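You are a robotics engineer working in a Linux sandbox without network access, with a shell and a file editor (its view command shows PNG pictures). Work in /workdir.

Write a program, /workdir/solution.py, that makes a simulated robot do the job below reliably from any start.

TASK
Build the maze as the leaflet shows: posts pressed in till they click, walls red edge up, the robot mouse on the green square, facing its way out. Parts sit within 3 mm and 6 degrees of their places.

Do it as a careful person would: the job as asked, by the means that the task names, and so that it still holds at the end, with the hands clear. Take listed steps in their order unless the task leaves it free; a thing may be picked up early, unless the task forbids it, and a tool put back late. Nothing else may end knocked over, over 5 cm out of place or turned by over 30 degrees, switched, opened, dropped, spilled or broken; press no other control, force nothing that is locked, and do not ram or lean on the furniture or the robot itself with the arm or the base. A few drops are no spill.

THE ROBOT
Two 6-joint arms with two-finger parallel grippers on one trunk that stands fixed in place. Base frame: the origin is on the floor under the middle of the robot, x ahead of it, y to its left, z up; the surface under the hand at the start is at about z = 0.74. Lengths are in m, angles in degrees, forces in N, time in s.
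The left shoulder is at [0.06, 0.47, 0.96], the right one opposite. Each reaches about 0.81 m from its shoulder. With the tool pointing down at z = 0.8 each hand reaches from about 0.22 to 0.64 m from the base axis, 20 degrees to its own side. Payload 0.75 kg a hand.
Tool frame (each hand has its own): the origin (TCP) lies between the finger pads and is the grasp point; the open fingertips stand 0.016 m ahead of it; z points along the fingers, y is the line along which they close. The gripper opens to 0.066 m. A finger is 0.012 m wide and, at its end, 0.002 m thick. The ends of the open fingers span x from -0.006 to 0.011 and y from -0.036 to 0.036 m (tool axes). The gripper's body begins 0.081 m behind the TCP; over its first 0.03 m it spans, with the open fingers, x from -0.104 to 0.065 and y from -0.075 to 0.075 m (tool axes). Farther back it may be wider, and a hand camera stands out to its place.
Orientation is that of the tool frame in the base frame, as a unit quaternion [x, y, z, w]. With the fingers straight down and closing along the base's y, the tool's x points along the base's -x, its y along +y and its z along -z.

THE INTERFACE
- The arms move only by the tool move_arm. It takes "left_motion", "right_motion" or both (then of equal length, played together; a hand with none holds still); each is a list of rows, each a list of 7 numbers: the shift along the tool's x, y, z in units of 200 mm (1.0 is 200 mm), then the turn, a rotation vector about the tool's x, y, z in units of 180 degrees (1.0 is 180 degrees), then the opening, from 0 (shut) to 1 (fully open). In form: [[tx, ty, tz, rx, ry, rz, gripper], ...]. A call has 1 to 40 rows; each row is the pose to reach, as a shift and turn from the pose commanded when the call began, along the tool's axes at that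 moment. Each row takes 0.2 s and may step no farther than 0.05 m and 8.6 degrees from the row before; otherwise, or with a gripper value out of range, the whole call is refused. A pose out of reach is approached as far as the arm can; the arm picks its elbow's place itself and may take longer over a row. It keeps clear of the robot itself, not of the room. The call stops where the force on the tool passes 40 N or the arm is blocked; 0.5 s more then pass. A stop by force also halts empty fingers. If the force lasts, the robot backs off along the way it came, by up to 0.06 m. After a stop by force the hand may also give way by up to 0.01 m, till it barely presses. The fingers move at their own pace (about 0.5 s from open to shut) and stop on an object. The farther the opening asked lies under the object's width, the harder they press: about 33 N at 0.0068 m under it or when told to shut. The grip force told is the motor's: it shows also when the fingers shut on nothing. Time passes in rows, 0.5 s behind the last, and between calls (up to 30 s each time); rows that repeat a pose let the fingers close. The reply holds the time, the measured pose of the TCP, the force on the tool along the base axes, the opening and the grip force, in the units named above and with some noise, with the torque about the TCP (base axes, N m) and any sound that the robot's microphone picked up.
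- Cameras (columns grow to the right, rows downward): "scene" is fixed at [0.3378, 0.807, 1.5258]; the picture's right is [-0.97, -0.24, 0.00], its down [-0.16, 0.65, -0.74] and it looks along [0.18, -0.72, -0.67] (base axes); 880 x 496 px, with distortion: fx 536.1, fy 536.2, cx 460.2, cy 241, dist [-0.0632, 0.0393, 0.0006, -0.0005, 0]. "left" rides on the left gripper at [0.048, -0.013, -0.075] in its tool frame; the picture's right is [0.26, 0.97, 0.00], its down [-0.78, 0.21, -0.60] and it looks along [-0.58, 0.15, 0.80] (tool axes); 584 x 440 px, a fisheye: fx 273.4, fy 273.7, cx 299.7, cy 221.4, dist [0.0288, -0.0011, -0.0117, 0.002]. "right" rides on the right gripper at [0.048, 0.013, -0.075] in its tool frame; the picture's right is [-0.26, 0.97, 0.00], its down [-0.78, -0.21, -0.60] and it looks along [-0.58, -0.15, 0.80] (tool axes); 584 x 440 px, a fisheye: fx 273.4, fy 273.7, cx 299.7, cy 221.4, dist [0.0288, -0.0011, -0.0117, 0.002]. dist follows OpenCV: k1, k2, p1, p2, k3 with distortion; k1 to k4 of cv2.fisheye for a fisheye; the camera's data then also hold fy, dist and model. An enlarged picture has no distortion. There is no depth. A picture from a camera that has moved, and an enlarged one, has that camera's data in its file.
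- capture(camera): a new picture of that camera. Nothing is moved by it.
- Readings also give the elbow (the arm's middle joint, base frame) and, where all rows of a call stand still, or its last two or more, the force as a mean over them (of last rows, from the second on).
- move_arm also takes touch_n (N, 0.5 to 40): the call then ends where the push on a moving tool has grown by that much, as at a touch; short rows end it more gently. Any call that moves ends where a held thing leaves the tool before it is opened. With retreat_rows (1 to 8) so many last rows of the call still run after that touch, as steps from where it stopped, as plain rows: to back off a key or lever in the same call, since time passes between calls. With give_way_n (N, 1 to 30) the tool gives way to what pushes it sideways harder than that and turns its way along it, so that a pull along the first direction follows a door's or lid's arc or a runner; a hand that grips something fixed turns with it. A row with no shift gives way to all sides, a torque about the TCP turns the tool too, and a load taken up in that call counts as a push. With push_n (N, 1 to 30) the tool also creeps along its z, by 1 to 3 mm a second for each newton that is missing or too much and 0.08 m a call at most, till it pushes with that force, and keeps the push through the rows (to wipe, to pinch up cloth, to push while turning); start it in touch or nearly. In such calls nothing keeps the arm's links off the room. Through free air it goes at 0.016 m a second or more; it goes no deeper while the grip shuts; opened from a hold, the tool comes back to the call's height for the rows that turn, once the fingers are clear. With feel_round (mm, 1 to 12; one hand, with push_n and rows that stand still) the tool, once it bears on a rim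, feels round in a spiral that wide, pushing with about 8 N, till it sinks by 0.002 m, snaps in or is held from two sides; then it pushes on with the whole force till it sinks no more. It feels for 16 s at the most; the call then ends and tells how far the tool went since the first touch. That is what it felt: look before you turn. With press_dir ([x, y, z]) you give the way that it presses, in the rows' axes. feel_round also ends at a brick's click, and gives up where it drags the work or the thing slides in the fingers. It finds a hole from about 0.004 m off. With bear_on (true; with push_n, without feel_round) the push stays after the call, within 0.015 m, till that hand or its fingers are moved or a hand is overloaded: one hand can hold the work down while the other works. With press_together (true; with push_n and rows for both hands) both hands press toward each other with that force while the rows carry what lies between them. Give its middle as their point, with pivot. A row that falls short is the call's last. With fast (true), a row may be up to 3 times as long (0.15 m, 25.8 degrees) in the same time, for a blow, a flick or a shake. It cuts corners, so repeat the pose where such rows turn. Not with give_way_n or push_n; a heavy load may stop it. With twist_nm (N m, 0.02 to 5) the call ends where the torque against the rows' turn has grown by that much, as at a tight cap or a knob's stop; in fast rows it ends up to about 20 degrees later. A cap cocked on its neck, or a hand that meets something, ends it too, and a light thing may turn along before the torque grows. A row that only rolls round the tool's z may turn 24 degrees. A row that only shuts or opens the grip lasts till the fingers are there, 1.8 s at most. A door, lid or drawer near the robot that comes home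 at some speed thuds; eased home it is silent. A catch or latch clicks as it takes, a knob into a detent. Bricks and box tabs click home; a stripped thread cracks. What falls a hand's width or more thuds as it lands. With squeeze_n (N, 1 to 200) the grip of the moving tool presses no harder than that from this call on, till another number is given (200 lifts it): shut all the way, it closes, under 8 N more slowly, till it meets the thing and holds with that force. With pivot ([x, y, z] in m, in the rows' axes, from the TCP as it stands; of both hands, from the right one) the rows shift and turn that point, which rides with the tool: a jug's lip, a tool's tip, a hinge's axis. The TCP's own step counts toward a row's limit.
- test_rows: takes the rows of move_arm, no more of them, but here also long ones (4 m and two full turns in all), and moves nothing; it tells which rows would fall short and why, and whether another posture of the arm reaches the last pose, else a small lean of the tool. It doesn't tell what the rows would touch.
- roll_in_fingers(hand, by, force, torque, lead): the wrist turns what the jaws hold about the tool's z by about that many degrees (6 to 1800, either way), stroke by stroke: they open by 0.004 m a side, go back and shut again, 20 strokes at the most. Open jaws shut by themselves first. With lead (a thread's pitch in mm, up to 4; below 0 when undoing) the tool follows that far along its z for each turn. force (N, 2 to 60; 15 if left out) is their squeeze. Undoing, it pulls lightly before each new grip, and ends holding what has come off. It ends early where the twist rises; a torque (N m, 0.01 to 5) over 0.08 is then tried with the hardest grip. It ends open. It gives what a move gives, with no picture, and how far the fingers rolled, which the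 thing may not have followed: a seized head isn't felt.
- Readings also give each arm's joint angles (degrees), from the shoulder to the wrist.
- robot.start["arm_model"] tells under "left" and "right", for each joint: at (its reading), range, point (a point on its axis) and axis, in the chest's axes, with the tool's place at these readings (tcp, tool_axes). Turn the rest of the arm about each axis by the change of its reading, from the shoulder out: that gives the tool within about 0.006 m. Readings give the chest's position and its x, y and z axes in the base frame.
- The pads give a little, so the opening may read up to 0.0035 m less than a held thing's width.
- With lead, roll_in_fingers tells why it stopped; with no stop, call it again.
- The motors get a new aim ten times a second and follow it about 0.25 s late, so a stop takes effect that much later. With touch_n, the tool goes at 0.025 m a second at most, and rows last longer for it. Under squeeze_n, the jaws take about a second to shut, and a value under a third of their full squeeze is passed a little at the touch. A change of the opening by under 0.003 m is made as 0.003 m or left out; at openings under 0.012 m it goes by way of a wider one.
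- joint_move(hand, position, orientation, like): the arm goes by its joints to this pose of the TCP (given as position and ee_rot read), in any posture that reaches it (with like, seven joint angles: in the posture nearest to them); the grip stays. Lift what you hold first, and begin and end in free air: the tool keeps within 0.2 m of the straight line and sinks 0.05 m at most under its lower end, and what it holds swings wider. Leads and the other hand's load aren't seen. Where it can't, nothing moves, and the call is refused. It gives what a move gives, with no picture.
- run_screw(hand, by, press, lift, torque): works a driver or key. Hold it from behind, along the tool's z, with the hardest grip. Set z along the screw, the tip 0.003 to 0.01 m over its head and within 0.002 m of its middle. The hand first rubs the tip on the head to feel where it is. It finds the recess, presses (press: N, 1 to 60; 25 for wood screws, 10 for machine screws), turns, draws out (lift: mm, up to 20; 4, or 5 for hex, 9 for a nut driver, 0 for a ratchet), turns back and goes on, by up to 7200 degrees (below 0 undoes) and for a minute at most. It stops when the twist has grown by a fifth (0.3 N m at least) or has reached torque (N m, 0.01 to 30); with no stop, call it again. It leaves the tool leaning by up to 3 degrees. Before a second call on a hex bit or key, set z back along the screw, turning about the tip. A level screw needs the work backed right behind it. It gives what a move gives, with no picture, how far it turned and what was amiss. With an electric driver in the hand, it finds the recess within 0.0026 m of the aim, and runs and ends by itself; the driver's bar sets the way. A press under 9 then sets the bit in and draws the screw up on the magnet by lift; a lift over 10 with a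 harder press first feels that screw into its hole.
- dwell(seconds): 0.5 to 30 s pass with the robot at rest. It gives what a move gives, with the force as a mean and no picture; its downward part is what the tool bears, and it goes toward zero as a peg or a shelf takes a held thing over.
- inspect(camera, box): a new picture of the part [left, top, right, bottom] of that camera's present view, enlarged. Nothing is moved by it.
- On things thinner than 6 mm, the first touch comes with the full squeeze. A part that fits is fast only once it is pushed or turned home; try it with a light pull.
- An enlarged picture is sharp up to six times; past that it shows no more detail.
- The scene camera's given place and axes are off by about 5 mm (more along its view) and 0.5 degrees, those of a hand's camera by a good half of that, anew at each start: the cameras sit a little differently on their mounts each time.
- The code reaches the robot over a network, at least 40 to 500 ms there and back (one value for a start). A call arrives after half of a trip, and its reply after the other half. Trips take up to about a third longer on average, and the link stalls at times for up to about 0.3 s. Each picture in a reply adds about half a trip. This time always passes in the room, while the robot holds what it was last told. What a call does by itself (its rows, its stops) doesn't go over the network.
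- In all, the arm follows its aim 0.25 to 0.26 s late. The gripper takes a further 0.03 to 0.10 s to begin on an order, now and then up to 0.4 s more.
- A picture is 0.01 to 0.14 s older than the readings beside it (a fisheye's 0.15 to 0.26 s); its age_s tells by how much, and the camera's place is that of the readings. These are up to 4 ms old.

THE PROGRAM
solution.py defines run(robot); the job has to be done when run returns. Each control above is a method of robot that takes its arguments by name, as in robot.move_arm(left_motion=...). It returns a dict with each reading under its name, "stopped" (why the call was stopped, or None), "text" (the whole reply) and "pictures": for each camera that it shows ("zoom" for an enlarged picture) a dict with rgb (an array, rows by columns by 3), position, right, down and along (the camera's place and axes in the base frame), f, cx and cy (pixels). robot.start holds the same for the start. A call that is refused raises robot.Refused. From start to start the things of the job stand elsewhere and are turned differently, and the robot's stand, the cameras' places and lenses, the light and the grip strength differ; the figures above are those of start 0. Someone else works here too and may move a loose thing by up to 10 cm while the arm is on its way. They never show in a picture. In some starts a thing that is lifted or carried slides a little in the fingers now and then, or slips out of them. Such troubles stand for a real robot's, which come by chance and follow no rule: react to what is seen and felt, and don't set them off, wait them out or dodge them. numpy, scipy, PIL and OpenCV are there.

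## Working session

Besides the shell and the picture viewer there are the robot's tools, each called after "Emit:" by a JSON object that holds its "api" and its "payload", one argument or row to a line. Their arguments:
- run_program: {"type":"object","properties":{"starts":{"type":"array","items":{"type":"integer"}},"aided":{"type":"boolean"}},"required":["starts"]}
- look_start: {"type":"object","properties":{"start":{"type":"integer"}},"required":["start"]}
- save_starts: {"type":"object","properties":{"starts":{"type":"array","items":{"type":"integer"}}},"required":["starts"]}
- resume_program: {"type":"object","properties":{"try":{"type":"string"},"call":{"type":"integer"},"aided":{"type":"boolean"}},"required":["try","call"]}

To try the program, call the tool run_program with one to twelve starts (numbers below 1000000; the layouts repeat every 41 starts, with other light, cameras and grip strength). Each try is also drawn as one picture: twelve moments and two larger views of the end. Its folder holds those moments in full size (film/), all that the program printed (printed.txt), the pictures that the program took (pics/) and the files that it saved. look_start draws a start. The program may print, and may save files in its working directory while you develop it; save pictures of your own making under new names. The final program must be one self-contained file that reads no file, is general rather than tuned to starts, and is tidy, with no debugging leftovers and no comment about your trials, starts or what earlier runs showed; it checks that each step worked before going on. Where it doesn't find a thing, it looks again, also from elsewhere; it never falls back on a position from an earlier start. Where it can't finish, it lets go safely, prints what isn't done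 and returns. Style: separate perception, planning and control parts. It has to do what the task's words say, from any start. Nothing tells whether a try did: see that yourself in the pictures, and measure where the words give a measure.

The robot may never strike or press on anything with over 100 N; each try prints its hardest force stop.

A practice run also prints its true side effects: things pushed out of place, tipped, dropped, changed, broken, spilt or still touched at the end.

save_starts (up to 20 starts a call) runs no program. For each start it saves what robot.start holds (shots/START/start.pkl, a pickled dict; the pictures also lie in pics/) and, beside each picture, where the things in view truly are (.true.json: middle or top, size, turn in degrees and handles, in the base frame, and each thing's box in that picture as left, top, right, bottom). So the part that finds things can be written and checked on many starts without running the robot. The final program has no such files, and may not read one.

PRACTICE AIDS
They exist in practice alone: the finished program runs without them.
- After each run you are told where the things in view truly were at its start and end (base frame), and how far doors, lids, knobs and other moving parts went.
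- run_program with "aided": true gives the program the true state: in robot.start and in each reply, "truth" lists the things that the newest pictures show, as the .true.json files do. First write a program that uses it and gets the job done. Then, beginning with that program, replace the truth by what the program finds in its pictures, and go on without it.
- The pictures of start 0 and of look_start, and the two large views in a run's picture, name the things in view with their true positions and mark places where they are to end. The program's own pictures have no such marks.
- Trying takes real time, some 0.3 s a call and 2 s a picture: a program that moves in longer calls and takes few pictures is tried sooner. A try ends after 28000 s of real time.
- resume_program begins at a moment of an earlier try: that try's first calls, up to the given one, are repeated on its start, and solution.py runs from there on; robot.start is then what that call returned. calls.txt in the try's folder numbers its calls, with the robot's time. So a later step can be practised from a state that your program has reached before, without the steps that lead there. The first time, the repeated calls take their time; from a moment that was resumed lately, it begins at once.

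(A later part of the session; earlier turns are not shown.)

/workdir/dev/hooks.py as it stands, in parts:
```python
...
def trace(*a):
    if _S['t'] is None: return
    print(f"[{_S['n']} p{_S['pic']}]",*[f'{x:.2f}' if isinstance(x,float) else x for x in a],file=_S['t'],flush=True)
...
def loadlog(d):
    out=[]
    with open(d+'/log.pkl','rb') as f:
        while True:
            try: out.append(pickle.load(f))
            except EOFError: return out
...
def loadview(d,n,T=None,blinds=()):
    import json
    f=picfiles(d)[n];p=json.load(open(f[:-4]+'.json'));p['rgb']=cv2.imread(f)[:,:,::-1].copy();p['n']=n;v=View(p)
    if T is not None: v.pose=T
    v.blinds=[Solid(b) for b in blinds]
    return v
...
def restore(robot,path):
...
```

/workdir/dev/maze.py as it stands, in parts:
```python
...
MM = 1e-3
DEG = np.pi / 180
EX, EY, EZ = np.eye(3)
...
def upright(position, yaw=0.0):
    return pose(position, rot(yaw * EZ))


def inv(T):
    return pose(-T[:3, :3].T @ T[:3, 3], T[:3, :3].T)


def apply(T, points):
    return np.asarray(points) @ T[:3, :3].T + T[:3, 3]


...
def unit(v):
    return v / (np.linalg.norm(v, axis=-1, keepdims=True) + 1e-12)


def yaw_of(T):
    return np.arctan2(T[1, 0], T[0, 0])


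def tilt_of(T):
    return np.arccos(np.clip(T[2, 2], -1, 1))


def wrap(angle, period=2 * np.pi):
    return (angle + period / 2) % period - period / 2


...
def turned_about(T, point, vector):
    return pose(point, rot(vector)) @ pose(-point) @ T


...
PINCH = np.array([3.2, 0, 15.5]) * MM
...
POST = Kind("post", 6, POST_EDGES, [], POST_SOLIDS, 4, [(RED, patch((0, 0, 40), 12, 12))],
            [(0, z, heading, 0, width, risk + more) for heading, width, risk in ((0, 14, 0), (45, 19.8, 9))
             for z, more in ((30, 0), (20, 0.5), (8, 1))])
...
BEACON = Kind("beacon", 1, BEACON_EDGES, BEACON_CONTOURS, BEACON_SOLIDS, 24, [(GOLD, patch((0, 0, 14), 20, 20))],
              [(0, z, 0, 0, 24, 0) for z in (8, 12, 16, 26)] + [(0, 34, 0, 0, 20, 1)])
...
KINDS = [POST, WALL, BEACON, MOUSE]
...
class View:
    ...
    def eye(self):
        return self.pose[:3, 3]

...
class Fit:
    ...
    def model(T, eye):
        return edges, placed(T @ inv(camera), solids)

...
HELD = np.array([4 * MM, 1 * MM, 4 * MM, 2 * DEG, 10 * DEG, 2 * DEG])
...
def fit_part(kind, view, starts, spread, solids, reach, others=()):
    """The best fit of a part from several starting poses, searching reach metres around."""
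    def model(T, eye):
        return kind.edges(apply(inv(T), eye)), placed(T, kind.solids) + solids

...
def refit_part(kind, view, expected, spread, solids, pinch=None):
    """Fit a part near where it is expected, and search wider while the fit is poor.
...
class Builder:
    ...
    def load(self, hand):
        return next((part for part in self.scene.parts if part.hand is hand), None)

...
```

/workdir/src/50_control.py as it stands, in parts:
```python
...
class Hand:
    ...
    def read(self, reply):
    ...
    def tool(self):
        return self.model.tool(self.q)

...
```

View /workdir/pics/sheet.png

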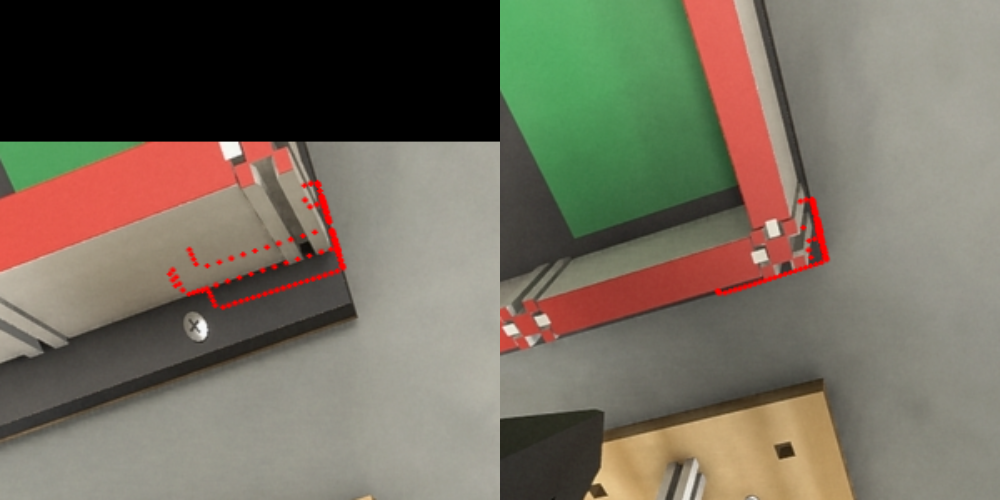

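```bash
cd /workdir && cp -r src dev/src_062 && cat > dev/s7.py <<'E'
exec(open('/workdir/dev/ov.py').read())
import re
from multiprocessing import Pool
def sq(H,kind):
    y=H[1,:3]
    if kind is BEACON: n=unit(y*[1,1,0])
    elif kind is POST:
        c=[np.array([np.cos(a),np.sin(a),0]) for a in np.arange(8)*np.pi/4];n=max(c,key=lambda n:n@y)
    else:
        k=np.abs(y).argmax();n=np.eye(3)[k]*np.sign(y[k])
    w=np.cross(H[:3,:3]@n,EY)
    return turned_about(H,apply(H,kind.middle),w),np.linalg.norm(w)/DEG,n
def one(d):
  out=[];lg=loadlog(d);st=sorted(glob.glob(d+'/state_*.pkl'))[0];b=restore(None,st);cam=None;ex={}
  for l in open(d+'/trace.txt'):
    m=re.match(r'\[(\d+) p(\d+)\] examine (\d+) (\d+) .*TRUE d \[(.*?)\] dyaw (\S+) tilt (\S+)/(\S+)',l)
    if m: ex[int(m[2])]=(int(m[1]),np.array(m[5].split(),float),float(m[6]),float(m[7]),float(m[8]),int(m[3]),int(m[4]))
  for r in lg:
    if r[0] in('inspect','capture'): cam=r[1]['camera']
    if r[0]=='keep' and r[1]=='held':
        v,name,A,B=r[2];h=b.hands[cam=='right'];tool=v['pose']@inv(h.model.mount);kind=next(k for k in KINDS if k.name==name)
        if v['pic'] not in ex: continue
        e=ex[v['pic']];view=loadview(d,v['pic'],h.model.mount,v['blinds'])
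        G,ang,n=sq(inv(tool)@A,kind)
        f=refit_part(kind,view,G,HELD*[1,1,1,0.05,1,0.05],[],PINCH);N=tool@f.pose
        dm=(apply(N,kind.middle)-apply(B,kind.middle))/MM;dy=wrap(yaw_of(N)-yaw_of(B),np.pi/2)/DEG
        R=tool[:3,:3].T
        out.append(dict(d=d[14:],name=name,cam=cam,call=e[0],old=R@e[1],new=R@(e[1]-dm),oyaw=e[2],nyaw=e[2]-dy,tilt=e[3],otilt=e[4],ntilt=tilt_of(N)/DEG,oshare=e[5]/e[6],nshare=f.share,ang=ang,n=n,held=f.pose,mount=h.model.mount))
  return out
if __name__=='__main__':
  ds=sorted(sum([glob.glob(f'/workdir/runs/{int(a):03d}_*') for a in sys.argv[1:]],[]))
  out=sum(Pool(2).map(one,ds),[]);pickle.dump(out,open('/workdir/dev/s7.pkl','wb'))
E
cat > dev/s8.py <<'E'
import pickle,numpy as np
np.set_printoptions(suppress=True,precision=2,linewidth=200)
out=pickle.load(open('/workdir/dev/s7.pkl','rb'))
for name in('post','wall','beacon','mouse'):
  for cam in('left','right'):
   for diag in(0,1):
    R=[o for o in out if o['name']==name and o['cam']==cam and np.abs(o['old']).max()<12 and (name=='post' and 0.1<abs(o['n'][0])<0.9)==diag]
    if not R: continue
    g=lambda k:np.array([o[k] for o in R]);up=g('tilt')<15
    print(name,cam,diag,len(R),'old',g('old').mean(0),g('old').std(0),'new',g('new').mean(0),g('new').std(0),'yaw sd %.2f %.2f'%(np.sqrt((g('oyaw')[up]**2).mean()),np.sqrt((g('nyaw')[up]**2).mean())),'tilt err %.2f %.2f'%(np.sqrt(((g('tilt')-g('otilt'))**2).mean()),np.sqrt(((g('tilt')-g('ntilt'))**2).mean())),'share %.2f %.2f'%(g('oshare').mean(),g('nshare').mean()))
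for o in out:
    if o['nshare']<o['oshare']-0.08 or np.abs(o['new']).max()>max(2.5,np.abs(o['old']).max()+1): print(o['d'],o['name'],o['cam'],o['call'],o['old'],o['new'],'%.1f %.1f tilt %.0f %.1f %.1f share %.2f %.2f ang %.1f'%tuple(o[k] for k in('oyaw','nyaw','tilt','otilt','ntilt','oshare','nshare','ang')))
E
time python3 dev/s7.py 60 61 62 && python3 dev/s8.py | cut -c1-220
```

```text
post left 0 170 old [-0.21  0.16  0.79] [0.36 0.4  0.42] new [-0.31  0.21  1.09] [0.4 0.4 0.7] yaw sd 0.83 0.57 tilt err 0.43 0.88 share 0.86 0.83
post left 1 33 old [-0.17 -0.13  0.45] [0.4  0.45 0.49] new [-0.15 -0.13  0.39] [0.41 0.45 0.55] yaw sd 0.29 0.32 tilt err 0.47 0.80 share 0.86 0.85
post right 0 105 old [-0.24  0.03  0.48] [0.38 0.41 0.86] new [-0.3  -0.11  0.92] [0.59 0.37 1.69] yaw sd 1.89 0.74 tilt err 1.76 2.63 share 0.84 0.79
wall left 0 97 old [ 0.51 -0.12 -0.79] [0.63 0.45 0.6 ] new [ 0.37 -0.02 -0.61] [0.69 0.39 0.9 ] yaw sd 0.60 0.40 tilt err 0.51 0.62 share 0.88 0.85
wall right 0 186 old [ 0.26  0.04 -0.8 ] [0.83 0.57 0.7 ] new [ 0.22  0.02 -0.82] [1.2  0.61 1.46] yaw sd 0.60 0.56 tilt err 0.76 1.67 share 0.88 0.82
beacon left 0 28 old [ 0.39  0.05 -0.07] [0.35 0.33 0.56] new [ 0.35 -0.05 -0.16] [0.36 0.38 0.73] yaw sd 4.31 4.46 tilt err 1.87 1.49 share 0.79 0.76
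beacon right 0 39 old [0.28 0.01 0.6 ] [0.26 0.27 0.81] new [ 0.28 -0.    0.62] [0.27 0.28 0.83] yaw sd 5.02 5.20 tilt err 2.32 2.33 share 0.82 0.81
mouse left 0 50 old [ 0.4 -0.2 -0.7] [0.47 0.46 0.52] new [ 0.44 -0.22 -0.63] [0.45 0.49 0.63] yaw sd 0.33 0.45 tilt err 0.65 1.42 share 0.78 0.76
060_start11 post left 204 [-0.81  0.41  1.05] [-0.86  0.32  1.22] 0.2 -1.0 tilt 2 2.2 1.5 share 0.84 0.75 ang 0.0
060_start11 post left 282 [-0.93 -0.1   0.91] [-1.3   0.01  2.24] 0.7 -0.7 tilt 2 2.2 1.8 share 0.85 0.63 ang 0.0
060_start11 post left 284 [ 0.05 -0.11  0.21] [ 0.17 -0.45  0.02] 0.9 -0.5 tilt 1 0.4 1.5 share 0.86 0.76 ang 2.2
060_start11 wall right 409 [-0.42 -1.05 -0.11] [ 0.69 -0.63  0.14] -0.2 -0.6 tilt 3 2.6 1.3 share 0.93 0.70 ang 0.0
060_start11 wall right 411 [ 0.46 -0.48 -0.62] [ 1.13  0.01 -1.43] -0.1 -0.3 tilt 1 0.5 1.8 share 0.93 0.80 ang 1.8
060_start11 wall left 433 [ 2.37 -0.33 -1.72] [-0.37 -0.32  0.21] 1.4 0.3 tilt 1 1.8 1.1 share 0.88 0.80 ang 0.0
060_start11 wall right 620 [-0.42 -0.75 -0.21] [ 0.49 -0.38 -1.81] -0.0 -0.3 tilt 11 11.1 10.1 share 0.81 0.62 ang 0.1
060_start11 wall right 622 [-0.17 -0.17 -0.71] [ 1.62  0.23 -3.83] -0.4 -0.7 tilt 0 0.5 2.4 share 0.73 0.56 ang 2.1
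060_start11 beacon left 653 [0.5  0.04 0.51] [0.36 0.09 1.14] -0.6 -0.0 tilt 3 3.1 2.9 share 0.79 0.59 ang 0.0
060_start11 beacon left 655 [ 0.54  0.18 -0.46] [0.39 0.18 0.2 ] -0.9 -0.5 tilt 18 17.5 16.3 share 0.79 0.64 ang 1.8
060_start2 post right 115 [-0.55 -0.82  1.07] [-0.72 -0.67  1.59] -1.0 0.8 tilt 3 3.4 1.6 share 0.80 0.64 ang 0.0
060_start2 post right 117 [ 0.01 -0.51 -0.12] [-0.8  -0.93  2.94] -0.5 0.9 tilt 0 0.4 3.5 share 0.84 0.65 ang 2.6
060_start2 post left 218 [-0.41  0.28  1.24] [-1.    0.52  2.9 ] -0.1 -0.5 tilt 2 1.8 0.4 share 0.87 0.80 ang 1.0
060_start2 wall right 552 [ 0.43  0.28 -1.94] [ 2.2  -0.03 -4.2 ] -0.6 -1.7 tilt 10 10.5 10.6 share 0.90 0.80 ang 0.0
060_start2 wall right 554 [ 0.65  0.08 -1.25] [ 1.54  0.22 -2.57] -0.8 -1.1 tilt 12 11.7 12.7 share 0.86 0.81 ang 1.3
060_start2 wall right 589 [ 0.61 -0.4  -1.22] [-1.    0.62 -3.  ] 0.3 2.4 tilt 9 9.3 8.3 share 0.82 0.84 ang 0.0
060_start2 wall right 623 [ 0.57 -0.65 -1.19] [ 0.36 -1.68 -0.64] -0.3 -0.5 tilt 21 20.9 18.3 share 0.92 0.57 ang 0.0
060_start2 wall right 625 [ 0.19 -0.49 -0.33] [-0.06 -1.35  0.23] -0.1 -0.3 tilt 1 0.6 2.6 share 0.82 0.59 ang 2.7
060_start2 beacon left 657 [-0.05  0.58 -0.14] [-0.05  0.38 -0.06] -6.9 -8.4 tilt 16 13.7 15.1 share 0.84 0.68 ang 1.7
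060_start5 post left 88 [-0.45  0.43  1.01] [-0.71  0.52  1.81] 0.6 -0.2 tilt 3 2.9 1.6 share 0.83 0.74 ang 0.0
060_start5 post right 183 [ 0.47 -0.3   0.37] [ 1.12  0.95 -2.37] -38.9 -8.2 tilt 91 91.4 93.0 share 0.76 0.66 ang 0.0
060_start5 post right 185 [-0.11 -0.38  0.2 ] [-0.06  0.74 -1.53] 15.3 18.7 tilt 98 97.5 97.0 share 0.78 0.67 ang 3.4
060_start5 wall left 433 [ 0.33 -0.07 -1.18] [-1.26  0.46  1.87] -0.4 -0.8 tilt 0 0.2 1.7 share 0.77 0.68 ang 1.3
060_start5 wall right 619 [ 0.43  0.02 -0.16] [ 1.1  -0.07 -0.99] -0.3 -0.8 tilt 1 1.4 1.5 share 0.86 0.77 ang 0.0
060_start5 wall right 648 [ 1.03 -0.36 -0.95] [ 1.41  0.21 -3.41] 0.4 1.3 tilt 21 20.7 19.4 share 0.85 0.79 ang 0.0
060_start5 wall right 650 [ 1.22  0.38 -1.05] [ 1.12  0.82 -2.78] 0.1 0.8 tilt 0 0.3 1.4 share 0.84 0.78 ang 1.3
061_start0 post left 144 [ 0.43 -0.99 -0.18] [ 0.31 -0.92  0.08] 0.1 -0.2 tilt 0 0.9 2.1 share 0.85 0.74 ang 0.0
061_start0 post left 187 [-0.5  -0.29  0.81] [-0.31 -0.02  0.31] -2.7 0.2 tilt 1 0.9 1.6 share 0.91 0.78 ang 0.9
061_start0 post left 189 [-0.11 -0.28  0.36] [ 0.03  0.04 -0.04] -3.0 0.1 tilt 0 0.4 0.7 share 0.87 0.79 ang 3.1
061_start0 post right 216 [-0.26 -0.01  0.47] [-0.97 -0.08  2.59] -1.0 0.7 tilt 4 4.2 1.9 share 0.79 0.61 ang 0.0
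061_start0 post right 218 [-0.23  0.42  0.32] [-1.07 -0.41 11.86] 0.1 1.6 tilt 0 0.1 10.3 share 0.83 0.68 ang 2.6
061_start0 post right 231 [-0.74  0.41  0.51] [-1.78 -0.01  3.67] 0.0 0.8 tilt 0 0.2 4.7 share 0.84 0.65 ang 2.2
061_start0 post left 310 [0.03 0.39 1.14] [-0.36  0.57  2.61] 0.0 -0.7 tilt 3 2.4 0.2 share 0.83 0.76 ang 1.1
061_start0 post left 312 [-0.35  0.48  1.12] [-0.84  0.71  2.82] 0.4 -0.3 tilt 1 0.2 2.2 share 0.80 0.75 ang 1.3
061_start0 post left 354 [-0.01 -0.28  0.86] [ 0.14 -0.08  0.45] -0.2 0.9 tilt 0 0.3 0.7 share 0.93 0.83 ang 1.4
061_start0 wall right 387 [ 0.52  0.01 -0.13] [ 0.93  0.4  -0.66] 0.2 0.4 tilt 3 2.8 1.7 share 0.98 0.86 ang 0.0
061_start0 wall right 389 [ 0.48  0.03 -0.64] [ 0.77  0.36 -1.06] 0.0 0.1 tilt 0 0.1 0.9 share 0.95 0.81 ang 1.1
061_start0 wall right 551 [ 0.43 -0.77 -0.77] [ 0.73 -0.19 -1.32] -0.4 0.3 tilt 2 2.4 1.5 share 0.94 0.78 ang 0.0
061_start0 wall right 553 [ 0.27 -0.32 -0.45] [ 0.06  0.06 -0.42] 0.2 0.9 tilt 4 3.8 4.3 share 0.96 0.87 ang 1.3
061_start0 wall right 585 [ 0.48 -0.35 -1.  ] [ 1.94 -0.11 -3.55] -0.0 -0.1 tilt 11 10.8 9.5 share 0.86 0.74 ang 0.0
061_start0 wall right 587 [ 0.6   0.11 -0.54] [ 0.2  -0.36  0.04] -0.2 -0.3 tilt 0 0.3 1.4 share 0.77 0.65 ang 1.5
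061_start10 post left 88 [-0.24  0.03  1.11] [-0.48  0.04  1.8 ] 0.2 -0.8 tilt 3 2.8 2.2 share 0.88 0.79 ang 0.0
061_start10 post left 308 [0.11 0.   1.08] [-0.42  0.3   2.88] 0.4 0.2 tilt 3 3.0 0.3 share 0.84 0.73 ang 0.2
061_start10 post left 310 [0.15 0.3  0.01] [-0.29  0.48  1.16] 0.6 0.3 tilt 0 0.2 1.9 share 0.85 0.76 ang 1.4
061_start10 wall left 409 [ 0.58  0.49 -1.25] [-0.39  0.46 -0.53] 0.4 -0.2 tilt 2 1.8 2.2 share 0.90 0.79 ang 0.0
061_start10 wall left 483 [ 0.43 -0.58 -0.86] [ 1.28 -0.44 -1.7 ] -0.3 0.1 tilt 61 61.1 61.3 share 0.87 0.78 ang 0.0
061_start10 wall left 699 [-0.36 -0.21 -0.63] [ 0.27 -0.27 -1.62] -0.2 0.4 tilt 1 0.6 0.7 share 0.98 0.81 ang 0.0
061_start10 wall right 855 [ 0.63  0.12 -1.47] [-1.43  0.74 -2.  ] -0.5 1.4 tilt 12 11.7 10.2 share 0.90 0.73 ang 0.0
061_start10 wall right 857 [ 1.39  0.56 -2.13] [ 0.27  1.06 -3.18] 0.1 1.2 tilt 1 0.1 2.5 share 0.84 0.68 ang 2.2
061_start10 wall right 871 [ 0.98  1.1  -2.16] [ 1.02  1.72 -4.53] 0.1 0.9 tilt 0 0.2 2.3 share 0.83 0.65 ang 1.9
061_start10 wall right 882 [ 1.04  0.99 -2.08] [ 0.91  1.49 -3.92] 0.2 0.9 tilt 0 0.2 2.1 share 0.83 0.69 ang 1.7
061_start10 wall right 895 [ 2.27 -0.55 -1.47] [ 0.42 -0.24 -1.63] -1.6 -0.1 tilt 2 0.8 2.5 share 0.77 0.65 ang 1.6
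061_start10 wall right 905 [ 1.3   1.04 -1.79] [-8.75 -2.94 -5.98] -0.4 -0.4 tilt 2 2.1 17.1 share 0.81 0.65 ang 2.5
061_start10 wall right 907 [ 1.7   0.78 -1.86] [ 1.83  0.55 -2.25] 0.3 0.6 tilt 1 0.3 1.3 share 0.86 0.71 ang 1.5
061_start10 wall right 919 [ 1.42  0.29 -1.88] [ 7.94 -0.46  8.26] -0.6 -0.5 tilt 0 0.2 7.9 share 0.86 0.88 ang 1.5
061_start12 post right 221 [ 0.15 -0.18  0.66] [ 2.99 -0.26  2.6 ] 0.1 -0.4 tilt 3 3.3 15.2 share 0.87 0.74 ang 0.0
061_start12 post right 223 [-0.12  0.48  0.64] [-0.21 -0.06  0.87] 2.6 -0.9 tilt 0 0.6 1.3 share 0.80 0.67 ang 1.6
061_start12 post right 225 [0.04 0.48 0.39] [ 0.   -0.08  0.46] 3.2 -0.5 tilt 1 0.2 1.6 share 0.79 0.66 ang 3.9
061_start12 wall left 399 [ 0.63 -0.47 -2.36] [-0.28 -0.21 -0.81] 0.5 0.2 tilt 2 2.8 2.4 share 0.87 0.74 ang 0.0
061_start12 wall right 484 [-0.1   0.01 -0.39] [ 0.27 -0.37  1.91] -0.2 -0.6 tilt 3 3.1 2.3 share 0.91 0.82 ang 0.0
061_start12 wall right 596 [ 0.79 -0.44 -0.44] [ 0.35 -1.44  0.47] -0.1 -0.1 tilt 22 21.5 19.1 share 0.95 0.55 ang 0.0
061_start12 wall right 598 [ 0.33 -0.06 -0.94] [ 0.03 -0.89 -0.33] 0.0 -0.3 tilt 1 0.8 2.7 share 0.81 0.58 ang 2.5
061_start15 post right 291 [-0.17  0.56  0.6 ] [-0.52 -0.06  1.75] 4.2 -0.2 tilt 3 2.9 1.2 share 0.73 0.62 ang 3.9
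061_start15 post right 293 [0.06 0.3  0.22] [-0.22 -0.25  1.23] 3.0 -0.5 tilt 0 0.3 1.7 share 0.80 0.64 ang 4.5
061_start15 wall left 552 [ 0.93 -0.31 -1.4 ] [0.42 0.31 0.73] 0.2 0.5 tilt 2 2.0 0.8 share 0.93 0.83 ang 0.5
061_start15 wall right 768 [ 0.5  -0.05 -0.34] [-0.93  0.55 -1.07] 0.2 1.8 tilt 9 8.5 8.2 share 0.95 0.80 ang 0.0
061_start15 wall right 770 [ 0.2  -0.01 -1.12] [-1.55  0.45 -1.27] -0.3 1.1 tilt 7 7.1 6.9 share 0.91 0.83 ang 1.4
061_start15 wall right 804 [-0.21  0.43 -0.17] [-1.15 -0.79  1.58] -0.2 0.6 tilt 31 30.7 27.9 share 0.92 0.60 ang 0.0
061_start15 wall right 806 [ 0.21  0.01 -0.29] [-0.33 -0.85  0.63] -0.2 -0.1 tilt 0 0.4 2.6 share 0.86 0.56 ang 2.5
061_start17 post left 284 [-0.12  0.51  0.47] [-0.63  0.72  2.05] 0.1 -0.6 tilt 3 2.9 2.8 share 0.85 0.71 ang 0.0
061_start17 post left 286 [-0.02  0.39  0.29] [-0.76  0.67  2.84] 0.2 -0.4 tilt 1 0.3 3.2 share 0.83 0.70 ang 1.6
061_start17 post left 320 [-0.47  0.42  0.94] [-1.05  0.57  2.46] -0.2 -0.1 tilt 2 2.4 1.4 share 0.86 0.72 ang 0.0
061_start17 post left 322 [-0.67  0.68  1.34] [-0.79  0.57  1.73] 0.2 0.5 tilt 0 0.3 1.1 share 0.90 0.82 ang 1.4
061_start17 wall right 357 [-0.26 -0.22 -0.35] [-0.15  0.03 -0.5 ] -0.1 0.1 tilt 2 2.2 1.6 share 0.93 0.82 ang 0.1
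061_start17 wall left 383 [-0.03 -0.15 -0.34] [-0.86 -0.03  1.05] 0.6 -0.1 tilt 2 1.8 2.0 share 0.87 0.69 ang 0.0
061_start17 wall right 441 [ 1.4  -0.57 -0.98] [ 2.03 -0.3  -1.45] -0.6 -0.8 tilt 1 0.5 1.3 share 0.88 0.68 ang 0.0
061_start17 wall left 466 [ 0.4  -0.3  -0.43] [ 1.06 -0.85 -1.54] 0.2 0.2 tilt 0 0.2 1.7 share 0.95 0.74 ang 1.5
061_start17 wall right 492 [-0.8   0.17 -0.24] [-0.67  0.42 -0.41] 0.4 0.5 tilt 2 2.2 1.5 share 0.91 0.81 ang 0.0
061_start17 wall right 572 [-1.29  0.21 -0.39] [-3.3  -0.65  1.34] 0.1 0.1 tilt 40 39.4 37.1 share 0.93 0.68 ang 0.0
061_start17 wall right 574 [ 0.21 -0.17 -0.7 ] [ 0.97 -0.82 -1.64] -0.2 -0.4 tilt 0 0.2 2.2 share 0.99 0.67 ang 2.4
061_start3 post left 199 [-0.37 -0.21  0.96] [-0.94  0.11  3.13] 0.3 0.1 tilt 5 4.5 1.1 share 0.87 0.76 ang 1.1
061_start3 wall left 453 [ 0.12 -0.72 -0.73] [ 0.42 -0.7  -1.38] -0.4 -0.0 tilt 2 1.4 1.4 share 0.90 0.80 ang 0.0
061_start3 wall right 480 [-0.5  -0.04 -0.07] [-0.32  0.33 -0.35] 0.4 0.6 tilt 2 2.0 1.0 share 0.93 0.82 ang 0.0
061_start3 wall left 503 [ 0.88 -0.04 -2.13] [ 1.74  0.08 -3.09] 0.3 0.9 tilt 1 0.4 0.2 share 0.96 0.86 ang 0.0
061_start3 wall left 538 [ 1.76 -2.22  0.18] [ 3.78 -0.34  1.01] -2.6 -0.6 tilt 13 12.8 13.9 share 0.90 0.80 ang 1.0
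061_start3 wall right 569 [-0.42 -0.23  0.27] [-0.25  0.1  -1.5 ] 0.3 0.6 tilt 11 10.8 9.2 share 0.86 0.69 ang 0.0
061_start3 wall right 571 [ 0.55 -0.37 -0.11] [ 1.4  -0.01 -2.51] -0.2 0.1 tilt 10 9.9 8.6 share 0.92 0.75 ang 1.6
061_start3 wall right 586 [ 0.02 -0.2   0.03] [ 1.52 -0.02 -2.28] 0.4 0.4 tilt 10 10.3 9.0 share 0.88 0.78 ang 1.5
061_start3 wall right 619 [ 0.49 -0.73 -1.14] [-0.67 -1.81  0.34] -0.5 -0.1 tilt 41 40.9 38.1 share 0.88 0.62 ang 0.0
061_start3 wall right 621 [0.23 0.3  0.04] [-0.02 -0.52  0.3 ] -0.2 -0.4 tilt 1 0.8 3.0 share 0.84 0.61 ang 2.8
061_start6 wall left 462 [ 0.17  0.3  -0.15] [ 0.47  0.67 -0.73] 0.1 0.5 tilt 2 1.5 1.4 share 0.85 0.65 ang 0.0
061_start6 wall left 464 [-0.01  0.09 -0.42] [-0.1   0.47 -0.28] 0.2 0.5 tilt 0 0.5 1.6 share 0.93 0.74 ang 1.5
061_start6 wall right 523 [ 1.79 -0.11 -1.55] [-0.95 -0.6   1.24] -0.3 0.2 tilt 11 11.4 10.2 share 0.85 0.70 ang 0.1
061_start6 wall right 526 [ 1.6  -0.25 -1.83] [ 1.34 -0.63 -1.83] 0.5 0.5 tilt 6 6.7 4.6 share 0.89 0.75 ang 2.3
061_start6 wall right 554 [ 0.4   0.35 -1.1 ] [ 1.39  1.27 -2.96] 0.4 0.9 tilt 22 22.1 19.9 share 0.93 0.62 ang 0.1
061_start6 wall right 556 [-0.14  0.3  -0.06] [ 0.69  1.25 -3.71] 0.2 0.2 tilt 0 0.2 4.6 share 0.84 0.61 ang 2.3
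061_start8 wall right 444 [ 0.78  0.04 -0.8 ] [ 2.47  0.83 -2.92] 0.5 0.8 tilt 4 3.8 1.8 share 0.90 0.62 ang 0.0
061_start8 wall right 446 [ 0.65 -0.15 -1.76] [-0.96 -0.71  1.71] 0.3 0.8 tilt 1 0.4 2.4 share 0.86 0.71 ang 2.1
061_start8 wall right 471 [-0.43  0.1  -0.81] [-0.01  0.71 -1.59] -0.2 -0.1 tilt 3 2.7 1.6 share 0.80 0.68 ang 0.0
061_start8 wall right 473 [-0.27 -0.32 -0.64] [ 0.02  0.18 -1.16] -0.4 -0.3 tilt 0 0.1 1.4 share 0.91 0.81 ang 1.4
061_start8 wall left 497 [ 0.14 -0.03 -1.16] [-0.22  0.03 -0.16] 0.3 -0.4 tilt 2 2.3 3.3 share 0.88 0.74 ang 0.0
061_start8 wall left 499 [-0.01  0.31 -0.82] [ 0.14 -0.18 -1.14] 0.3 -0.2 tilt 0 0.0 0.9 share 0.90 0.74 ang 1.1
061_start8 wall right 532 [ 0.11 -0.2  -0.53] [ 0.5   0.51 -1.25] 0.5 0.4 tilt 3 2.8 1.0 share 0.91 0.78 ang 0.0
061_start8 wall right 534 [-0.32  0.5  -0.06] [ 0.06  1.18 -0.75] -0.2 -0.2 tilt 0 0.3 1.8 share 0.92 0.79 ang 1.9
061_start8 wall right 591 [ 0.74  0.29 -1.39] [ 1.73  0.27 -2.82] -0.3 -0.9 tilt 0 0.4 1.3 share 0.85 0.85 ang 0.0
061_start8 wall right 593 [ 0.09 -0.16 -0.84] [ 1.37 -0.25 -2.44] 0.2 -0.7 tilt 7 6.9 6.2 share 0.90 0.81 ang 1.2
061_start8 wall right 622 [-0.36 -0.62 -0.77] [-1.1  -1.52  0.73] -0.5 -0.4 tilt 21 21.0 19.1 share 0.87 0.54 ang 0.0
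061_start8 wall right 624 [ 0.82 -0.26 -1.4 ] [-0.07 -1.23  0.44] -0.5 -0.6 tilt 0 0.5 2.0 share 0.80 0.53 ang 2.0
061_start8 beacon left 656 [ 0.22 -0.14  0.2 ] [-0.23 -0.82  0.06] 5.4 1.0 tilt 2 2.7 1.5 share 0.76 0.67 ang 0.0
061_start8 beacon left 658 [ 0.47  0.22 -0.25] [ 0.26 -0.49 -1.45] 5.6 6.5 tilt 16 12.5 18.0 share 0.85 0.75 ang 2.4
061_start8 mouse left 702 [ 0.29 -0.63  0.16] [ 1.21 -0.45  1.37] 0.5 -0.5 tilt 2 2.0 9.1 share 0.78 0.45 ang 0.0
061_start8 mouse left 704 [-0.16  0.33  0.06] [0.56 0.49 1.6 ] 0.1 -1.0 tilt 1 0.6 6.6 share 0.64 0.31 ang 7.7
062_start10 post left 148 [-0.94 -0.01  0.66] [-1.01  0.07  0.94] -0.3 -0.5 tilt 0 0.8 2.1 share 0.85 0.76 ang 0.0
062_start10 post left 204 [0.4  0.48 0.73] [0.02 0.63 1.85] 0.3 -0.1 tilt 1 0.1 1.8 share 0.87 0.79 ang 1.3
062_start10 post right 229 [-0.17 -0.11  0.26] [ 1.31  0.56 -1.9 ] -0.7 1.0 tilt 3 2.6 1.2 share 0.85 0.75 ang 0.0
062_start10 post right 231 [ 0.05  0.38 -0.58] [-0.39 -0.05  0.6 ] 4.8 1.7 tilt 0 0.9 1.5 share 0.83 0.73 ang 2.2
062_start10 post right 233 [ 0.49  0.43 -0.31] [0.07 0.03 0.77] 4.1 0.9 tilt 1 0.2 1.5 share 0.82 0.74 ang 3.3
062_start10 wall right 535 [ 0.61  0.43 -0.67] [-2.11  0.57 -0.42] -0.1 0.8 tilt 2 1.9 3.3 share 0.89 0.76 ang 0.0
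062_start10 wall right 594 [ 0.62 -0.07 -1.15] [-1.7   0.67 -0.92] -0.1 2.1 tilt 10 10.2 9.9 share 0.91 0.75 ang 0.0
062_start10 wall right 596 [ 0.64  0.27 -0.65] [-1.38  0.85 -0.39] 0.3 1.8 tilt 0 0.1 2.2 share 0.84 0.76 ang 2.0
062_start14 post left 102 [-0.06 -0.    0.7 ] [-0.4   0.12  1.68] 0.2 -0.5 tilt 4 3.1 1.8 share 0.86 0.78 ang 0.5
062_start14 post left 119 [0.32 0.1  0.79] [-0.25  0.38  2.57] -0.0 -0.7 tilt 4 3.9 1.6 share 0.89 0.73 ang 0.5
062_start14 post left 121 [-0.05  0.48  0.79] [-0.54  0.73  2.48] 0.1 -0.6 tilt 0 0.1 2.3 share 0.87 0.73 ang 1.5
062_start14 post right 278 [0.25 0.2  0.31] [-0.35 -0.13  1.67] 2.7 -0.4 tilt 3 3.0 1.6 share 0.80 0.65 ang 3.2
062_start14 post right 284 [-0.04  0.39  0.43] [-0.33 -0.01  1.22] 2.5 -0.3 tilt 0 0.5 1.7 share 0.84 0.73 ang 3.4
062_start14 wall left 555 [ 0.   -0.01 -0.41] [ 0.52 -0.06 -1.31] 0.4 0.8 tilt 1 1.3 1.2 share 0.97 0.82 ang 0.1
062_start14 wall right 612 [ 1.05  0.04 -1.54] [-0.94 -0.11  1.14] -0.1 0.4 tilt 4 3.8 4.8 share 0.94 0.81 ang 1.1
062_start14 wall right 669 [0.17 0.04 0.62] [ 0.85 -0.26 -0.51] 0.2 -0.3 tilt 21 20.9 19.3 share 0.88 0.66 ang 0.0
062_start14 wall right 671 [ 0.56  0.41 -0.43] [ 0.2  -0.17  0.09] -0.0 -0.3 tilt 0 0.3 1.6 share 0.79 0.65 ang 1.8
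062_start18 post left 89 [-0.48  0.01  0.67] [-0.96  0.21  2.  ] 0.5 -0.7 tilt 3 3.0 2.6 share 0.89 0.73 ang 0.0
062_start18 post left 91 [-0.28  0.68  0.77] [-0.96  0.95  3.  ] 0.5 -0.6 tilt 0 0.1 2.9 share 0.88 0.76 ang 1.8
062_start18 post right 228 [-0.44 -0.41  0.88] [-0.73 -0.44  1.73] -0.6 -0.3 tilt 5 4.3 2.3 share 0.86 0.74 ang 0.7
062_start18 post right 230 [ 0.11 -0.47  1.15] [-0.43 -0.54  2.39] -1.0 -0.6 tilt 0 0.1 1.9 share 0.86 0.71 ang 1.6
062_start18 post right 239 [-0.09  0.12  0.77] [-0.55  0.07  1.85] -0.2 0.3 tilt 0 0.2 1.8 share 0.85 0.73 ang 1.6
062_start18 post right 252 [-0.1  -0.28  1.06] [-0.53 -0.56  2.41] -0.7 -0.5 tilt 5 3.7 1.3 share 0.86 0.58 ang 1.6
062_start18 post right 255 [-0.53 -0.19  0.87] [ 0.28 -1.04  5.51] -0.5 -0.5 tilt 1 0.6 9.1 share 0.77 0.56 ang 2.3
062_start18 post right 274 [ 0.23  0.82 -2.04] [ 0.43  0.42 -2.31] 3.6 0.1 tilt 7 0.8 1.0 share 0.78 0.70 ang 3.8
062_start18 post right 277 [0.   0.41 1.83] [ 0.26  0.21 -2.29] 4.4 0.3 tilt 7 0.9 0.4 share 0.82 0.73 ang 3.6
062_start18 post right 283 [ 0.1   0.83 -2.24] [ 0.37  0.41 -2.34] 3.4 -0.2 tilt 7 1.0 1.1 share 0.79 0.69 ang 4.1
062_start18 post right 294 [-0.18  0.31 -2.42] [ 0.02 -0.08 -2.51] 4.0 0.5 tilt 8 0.7 1.8 share 0.84 0.72 ang 3.6
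062_start18 post right 307 [ 0.38  0.72 -2.18] [ 0.67  0.31 -2.41] 3.9 0.2 tilt 8 0.4 1.5 share 0.83 0.71 ang 3.7
062_start18 post right 318 [ 0.05  0.78 -1.66] [ 0.29  0.42 -2.09] 3.9 0.2 tilt 8 2.0 1.8 share 0.83 0.70 ang 3.8
062_start19 post left 89 [0.19 0.11 0.23] [-0.25  0.28  1.62] -0.1 -1.2 tilt 2 2.4 2.6 share 0.86 0.74 ang 0.0
062_start19 post left 91 [ 0.43 -0.02  0.68] [-0.11  0.21  2.6 ] 0.2 -1.0 tilt 1 0.3 2.5 share 0.89 0.76 ang 1.7
062_start19 wall left 423 [ 0.81 -0.28 -2.37] [-0.57 -0.05 -0.27] 0.4 -0.0 tilt 1 1.5 1.3 share 0.87 0.72 ang 0.0
062_start19 wall left 594 [-0.08  0.21 -0.29] [ 0.32 -0.35 -0.98] 0.3 0.0 tilt 0 0.2 1.3 share 0.95 0.81 ang 1.3
062_start19 wall right 625 [ 0.78  0.7  -1.77] [ 1.52  0.98 -3.05] 0.1 0.0 tilt 12 11.4 12.3 share 0.84 0.83 ang 0.4
062_start19 wall right 643 [ 0.48  0.32 -0.03] [ 2.8   0.43 -3.49] 0.0 -1.0 tilt 12 11.8 13.1 share 0.92 0.70 ang 1.3
062_start19 wall right 670 [ 0.69  0.67 -0.76] [ 1.75  1.62 -5.41] -0.1 0.5 tilt 11 10.6 8.6 share 0.91 0.79 ang 0.0
062_start19 wall right 672 [ 0.45  0.25 -0.63] [ 1.47  0.95 -4.47] -0.0 0.2 tilt 10 10.0 8.5 share 0.95 0.78 ang 1.8
062_start19 wall right 703 [ 0.18  0.16 -0.53] [-0.19  0.57 -2.18] -0.3 0.4 tilt 21 20.6 19.7 share 0.92 0.79 ang 0.0
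real	3m7.879s
user	6m0.325s
sys	0m0.883s
```

```bash
cd /workdir && python3 - <<'E'
s=open('dev/s7.py').read()
s=s.replace("if v['pic'] not in ex: continue","if v['pic'] not in ex or kind is not POST: continue")
s=s.replace("f=refit_part(kind,view,G,HELD*[1,1,1,0.05,1,0.05],[],PINCH);N=tool@f.pose",
"""H=inv(tool)@B;flat=wrap(np.arctan2(H[1,1],H[1,0]),90*DEG)
        if abs(flat)>10*DEG: continue
        H=H@upright((0,0,0),flat);view.pose=inv(H)@h.model.mount
        f=fit_part(kind,view,[np.eye(4)],np.array([1*MM,1*MM,1*MM,1*DEG,1*DEG,float(os.environ['YS'])*DEG]),[],1.5*MM);f.pose=H@f.pose;N=tool@f.pose""")
open('dev/s9.py','w').write(s)
E
for y in 0.05 0.2 0.4; do YS=$y python3 dev/s9.py 60 61 62 && python3 dev/s8.py | cut -c1-220 | head -2; done
```

```text
post left 0 170 old [-0.21  0.16  0.79] [0.36 0.4  0.42] new [-0.23  0.16  0.82] [0.36 0.39 0.42] yaw sd 0.83 0.59 tilt err 0.43 0.43 share 0.86 0.85
post right 0 105 old [-0.24  0.03  0.48] [0.38 0.41 0.86] new [-0.26 -0.09  0.56] [0.42 0.32 0.85] yaw sd 1.89 0.76 tilt err 1.76 1.78 share 0.84 0.82
post left 0 170 old [-0.21  0.16  0.79] [0.36 0.4  0.42] new [-0.22  0.16  0.81] [0.35 0.39 0.42] yaw sd 0.83 0.50 tilt err 0.43 0.43 share 0.86 0.85
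post right 0 105 old [-0.24  0.03  0.48] [0.38 0.41 0.86] new [-0.26 -0.09  0.56] [0.41 0.32 0.85] yaw sd 1.89 0.69 tilt err 1.76 1.78 share 0.84 0.83
post left 0 170 old [-0.21  0.16  0.79] [0.36 0.4  0.42] new [-0.22  0.17  0.8 ] [0.35 0.39 0.42] yaw sd 0.83 0.37 tilt err 0.43 0.43 share 0.86 0.85
post right 0 105 old [-0.24  0.03  0.48] [0.38 0.41 0.86] new [-0.26 -0.1   0.56] [0.4  0.32 0.87] yaw sd 1.89 0.61 tilt err 1.76 1.79 share 0.84 0.83
```

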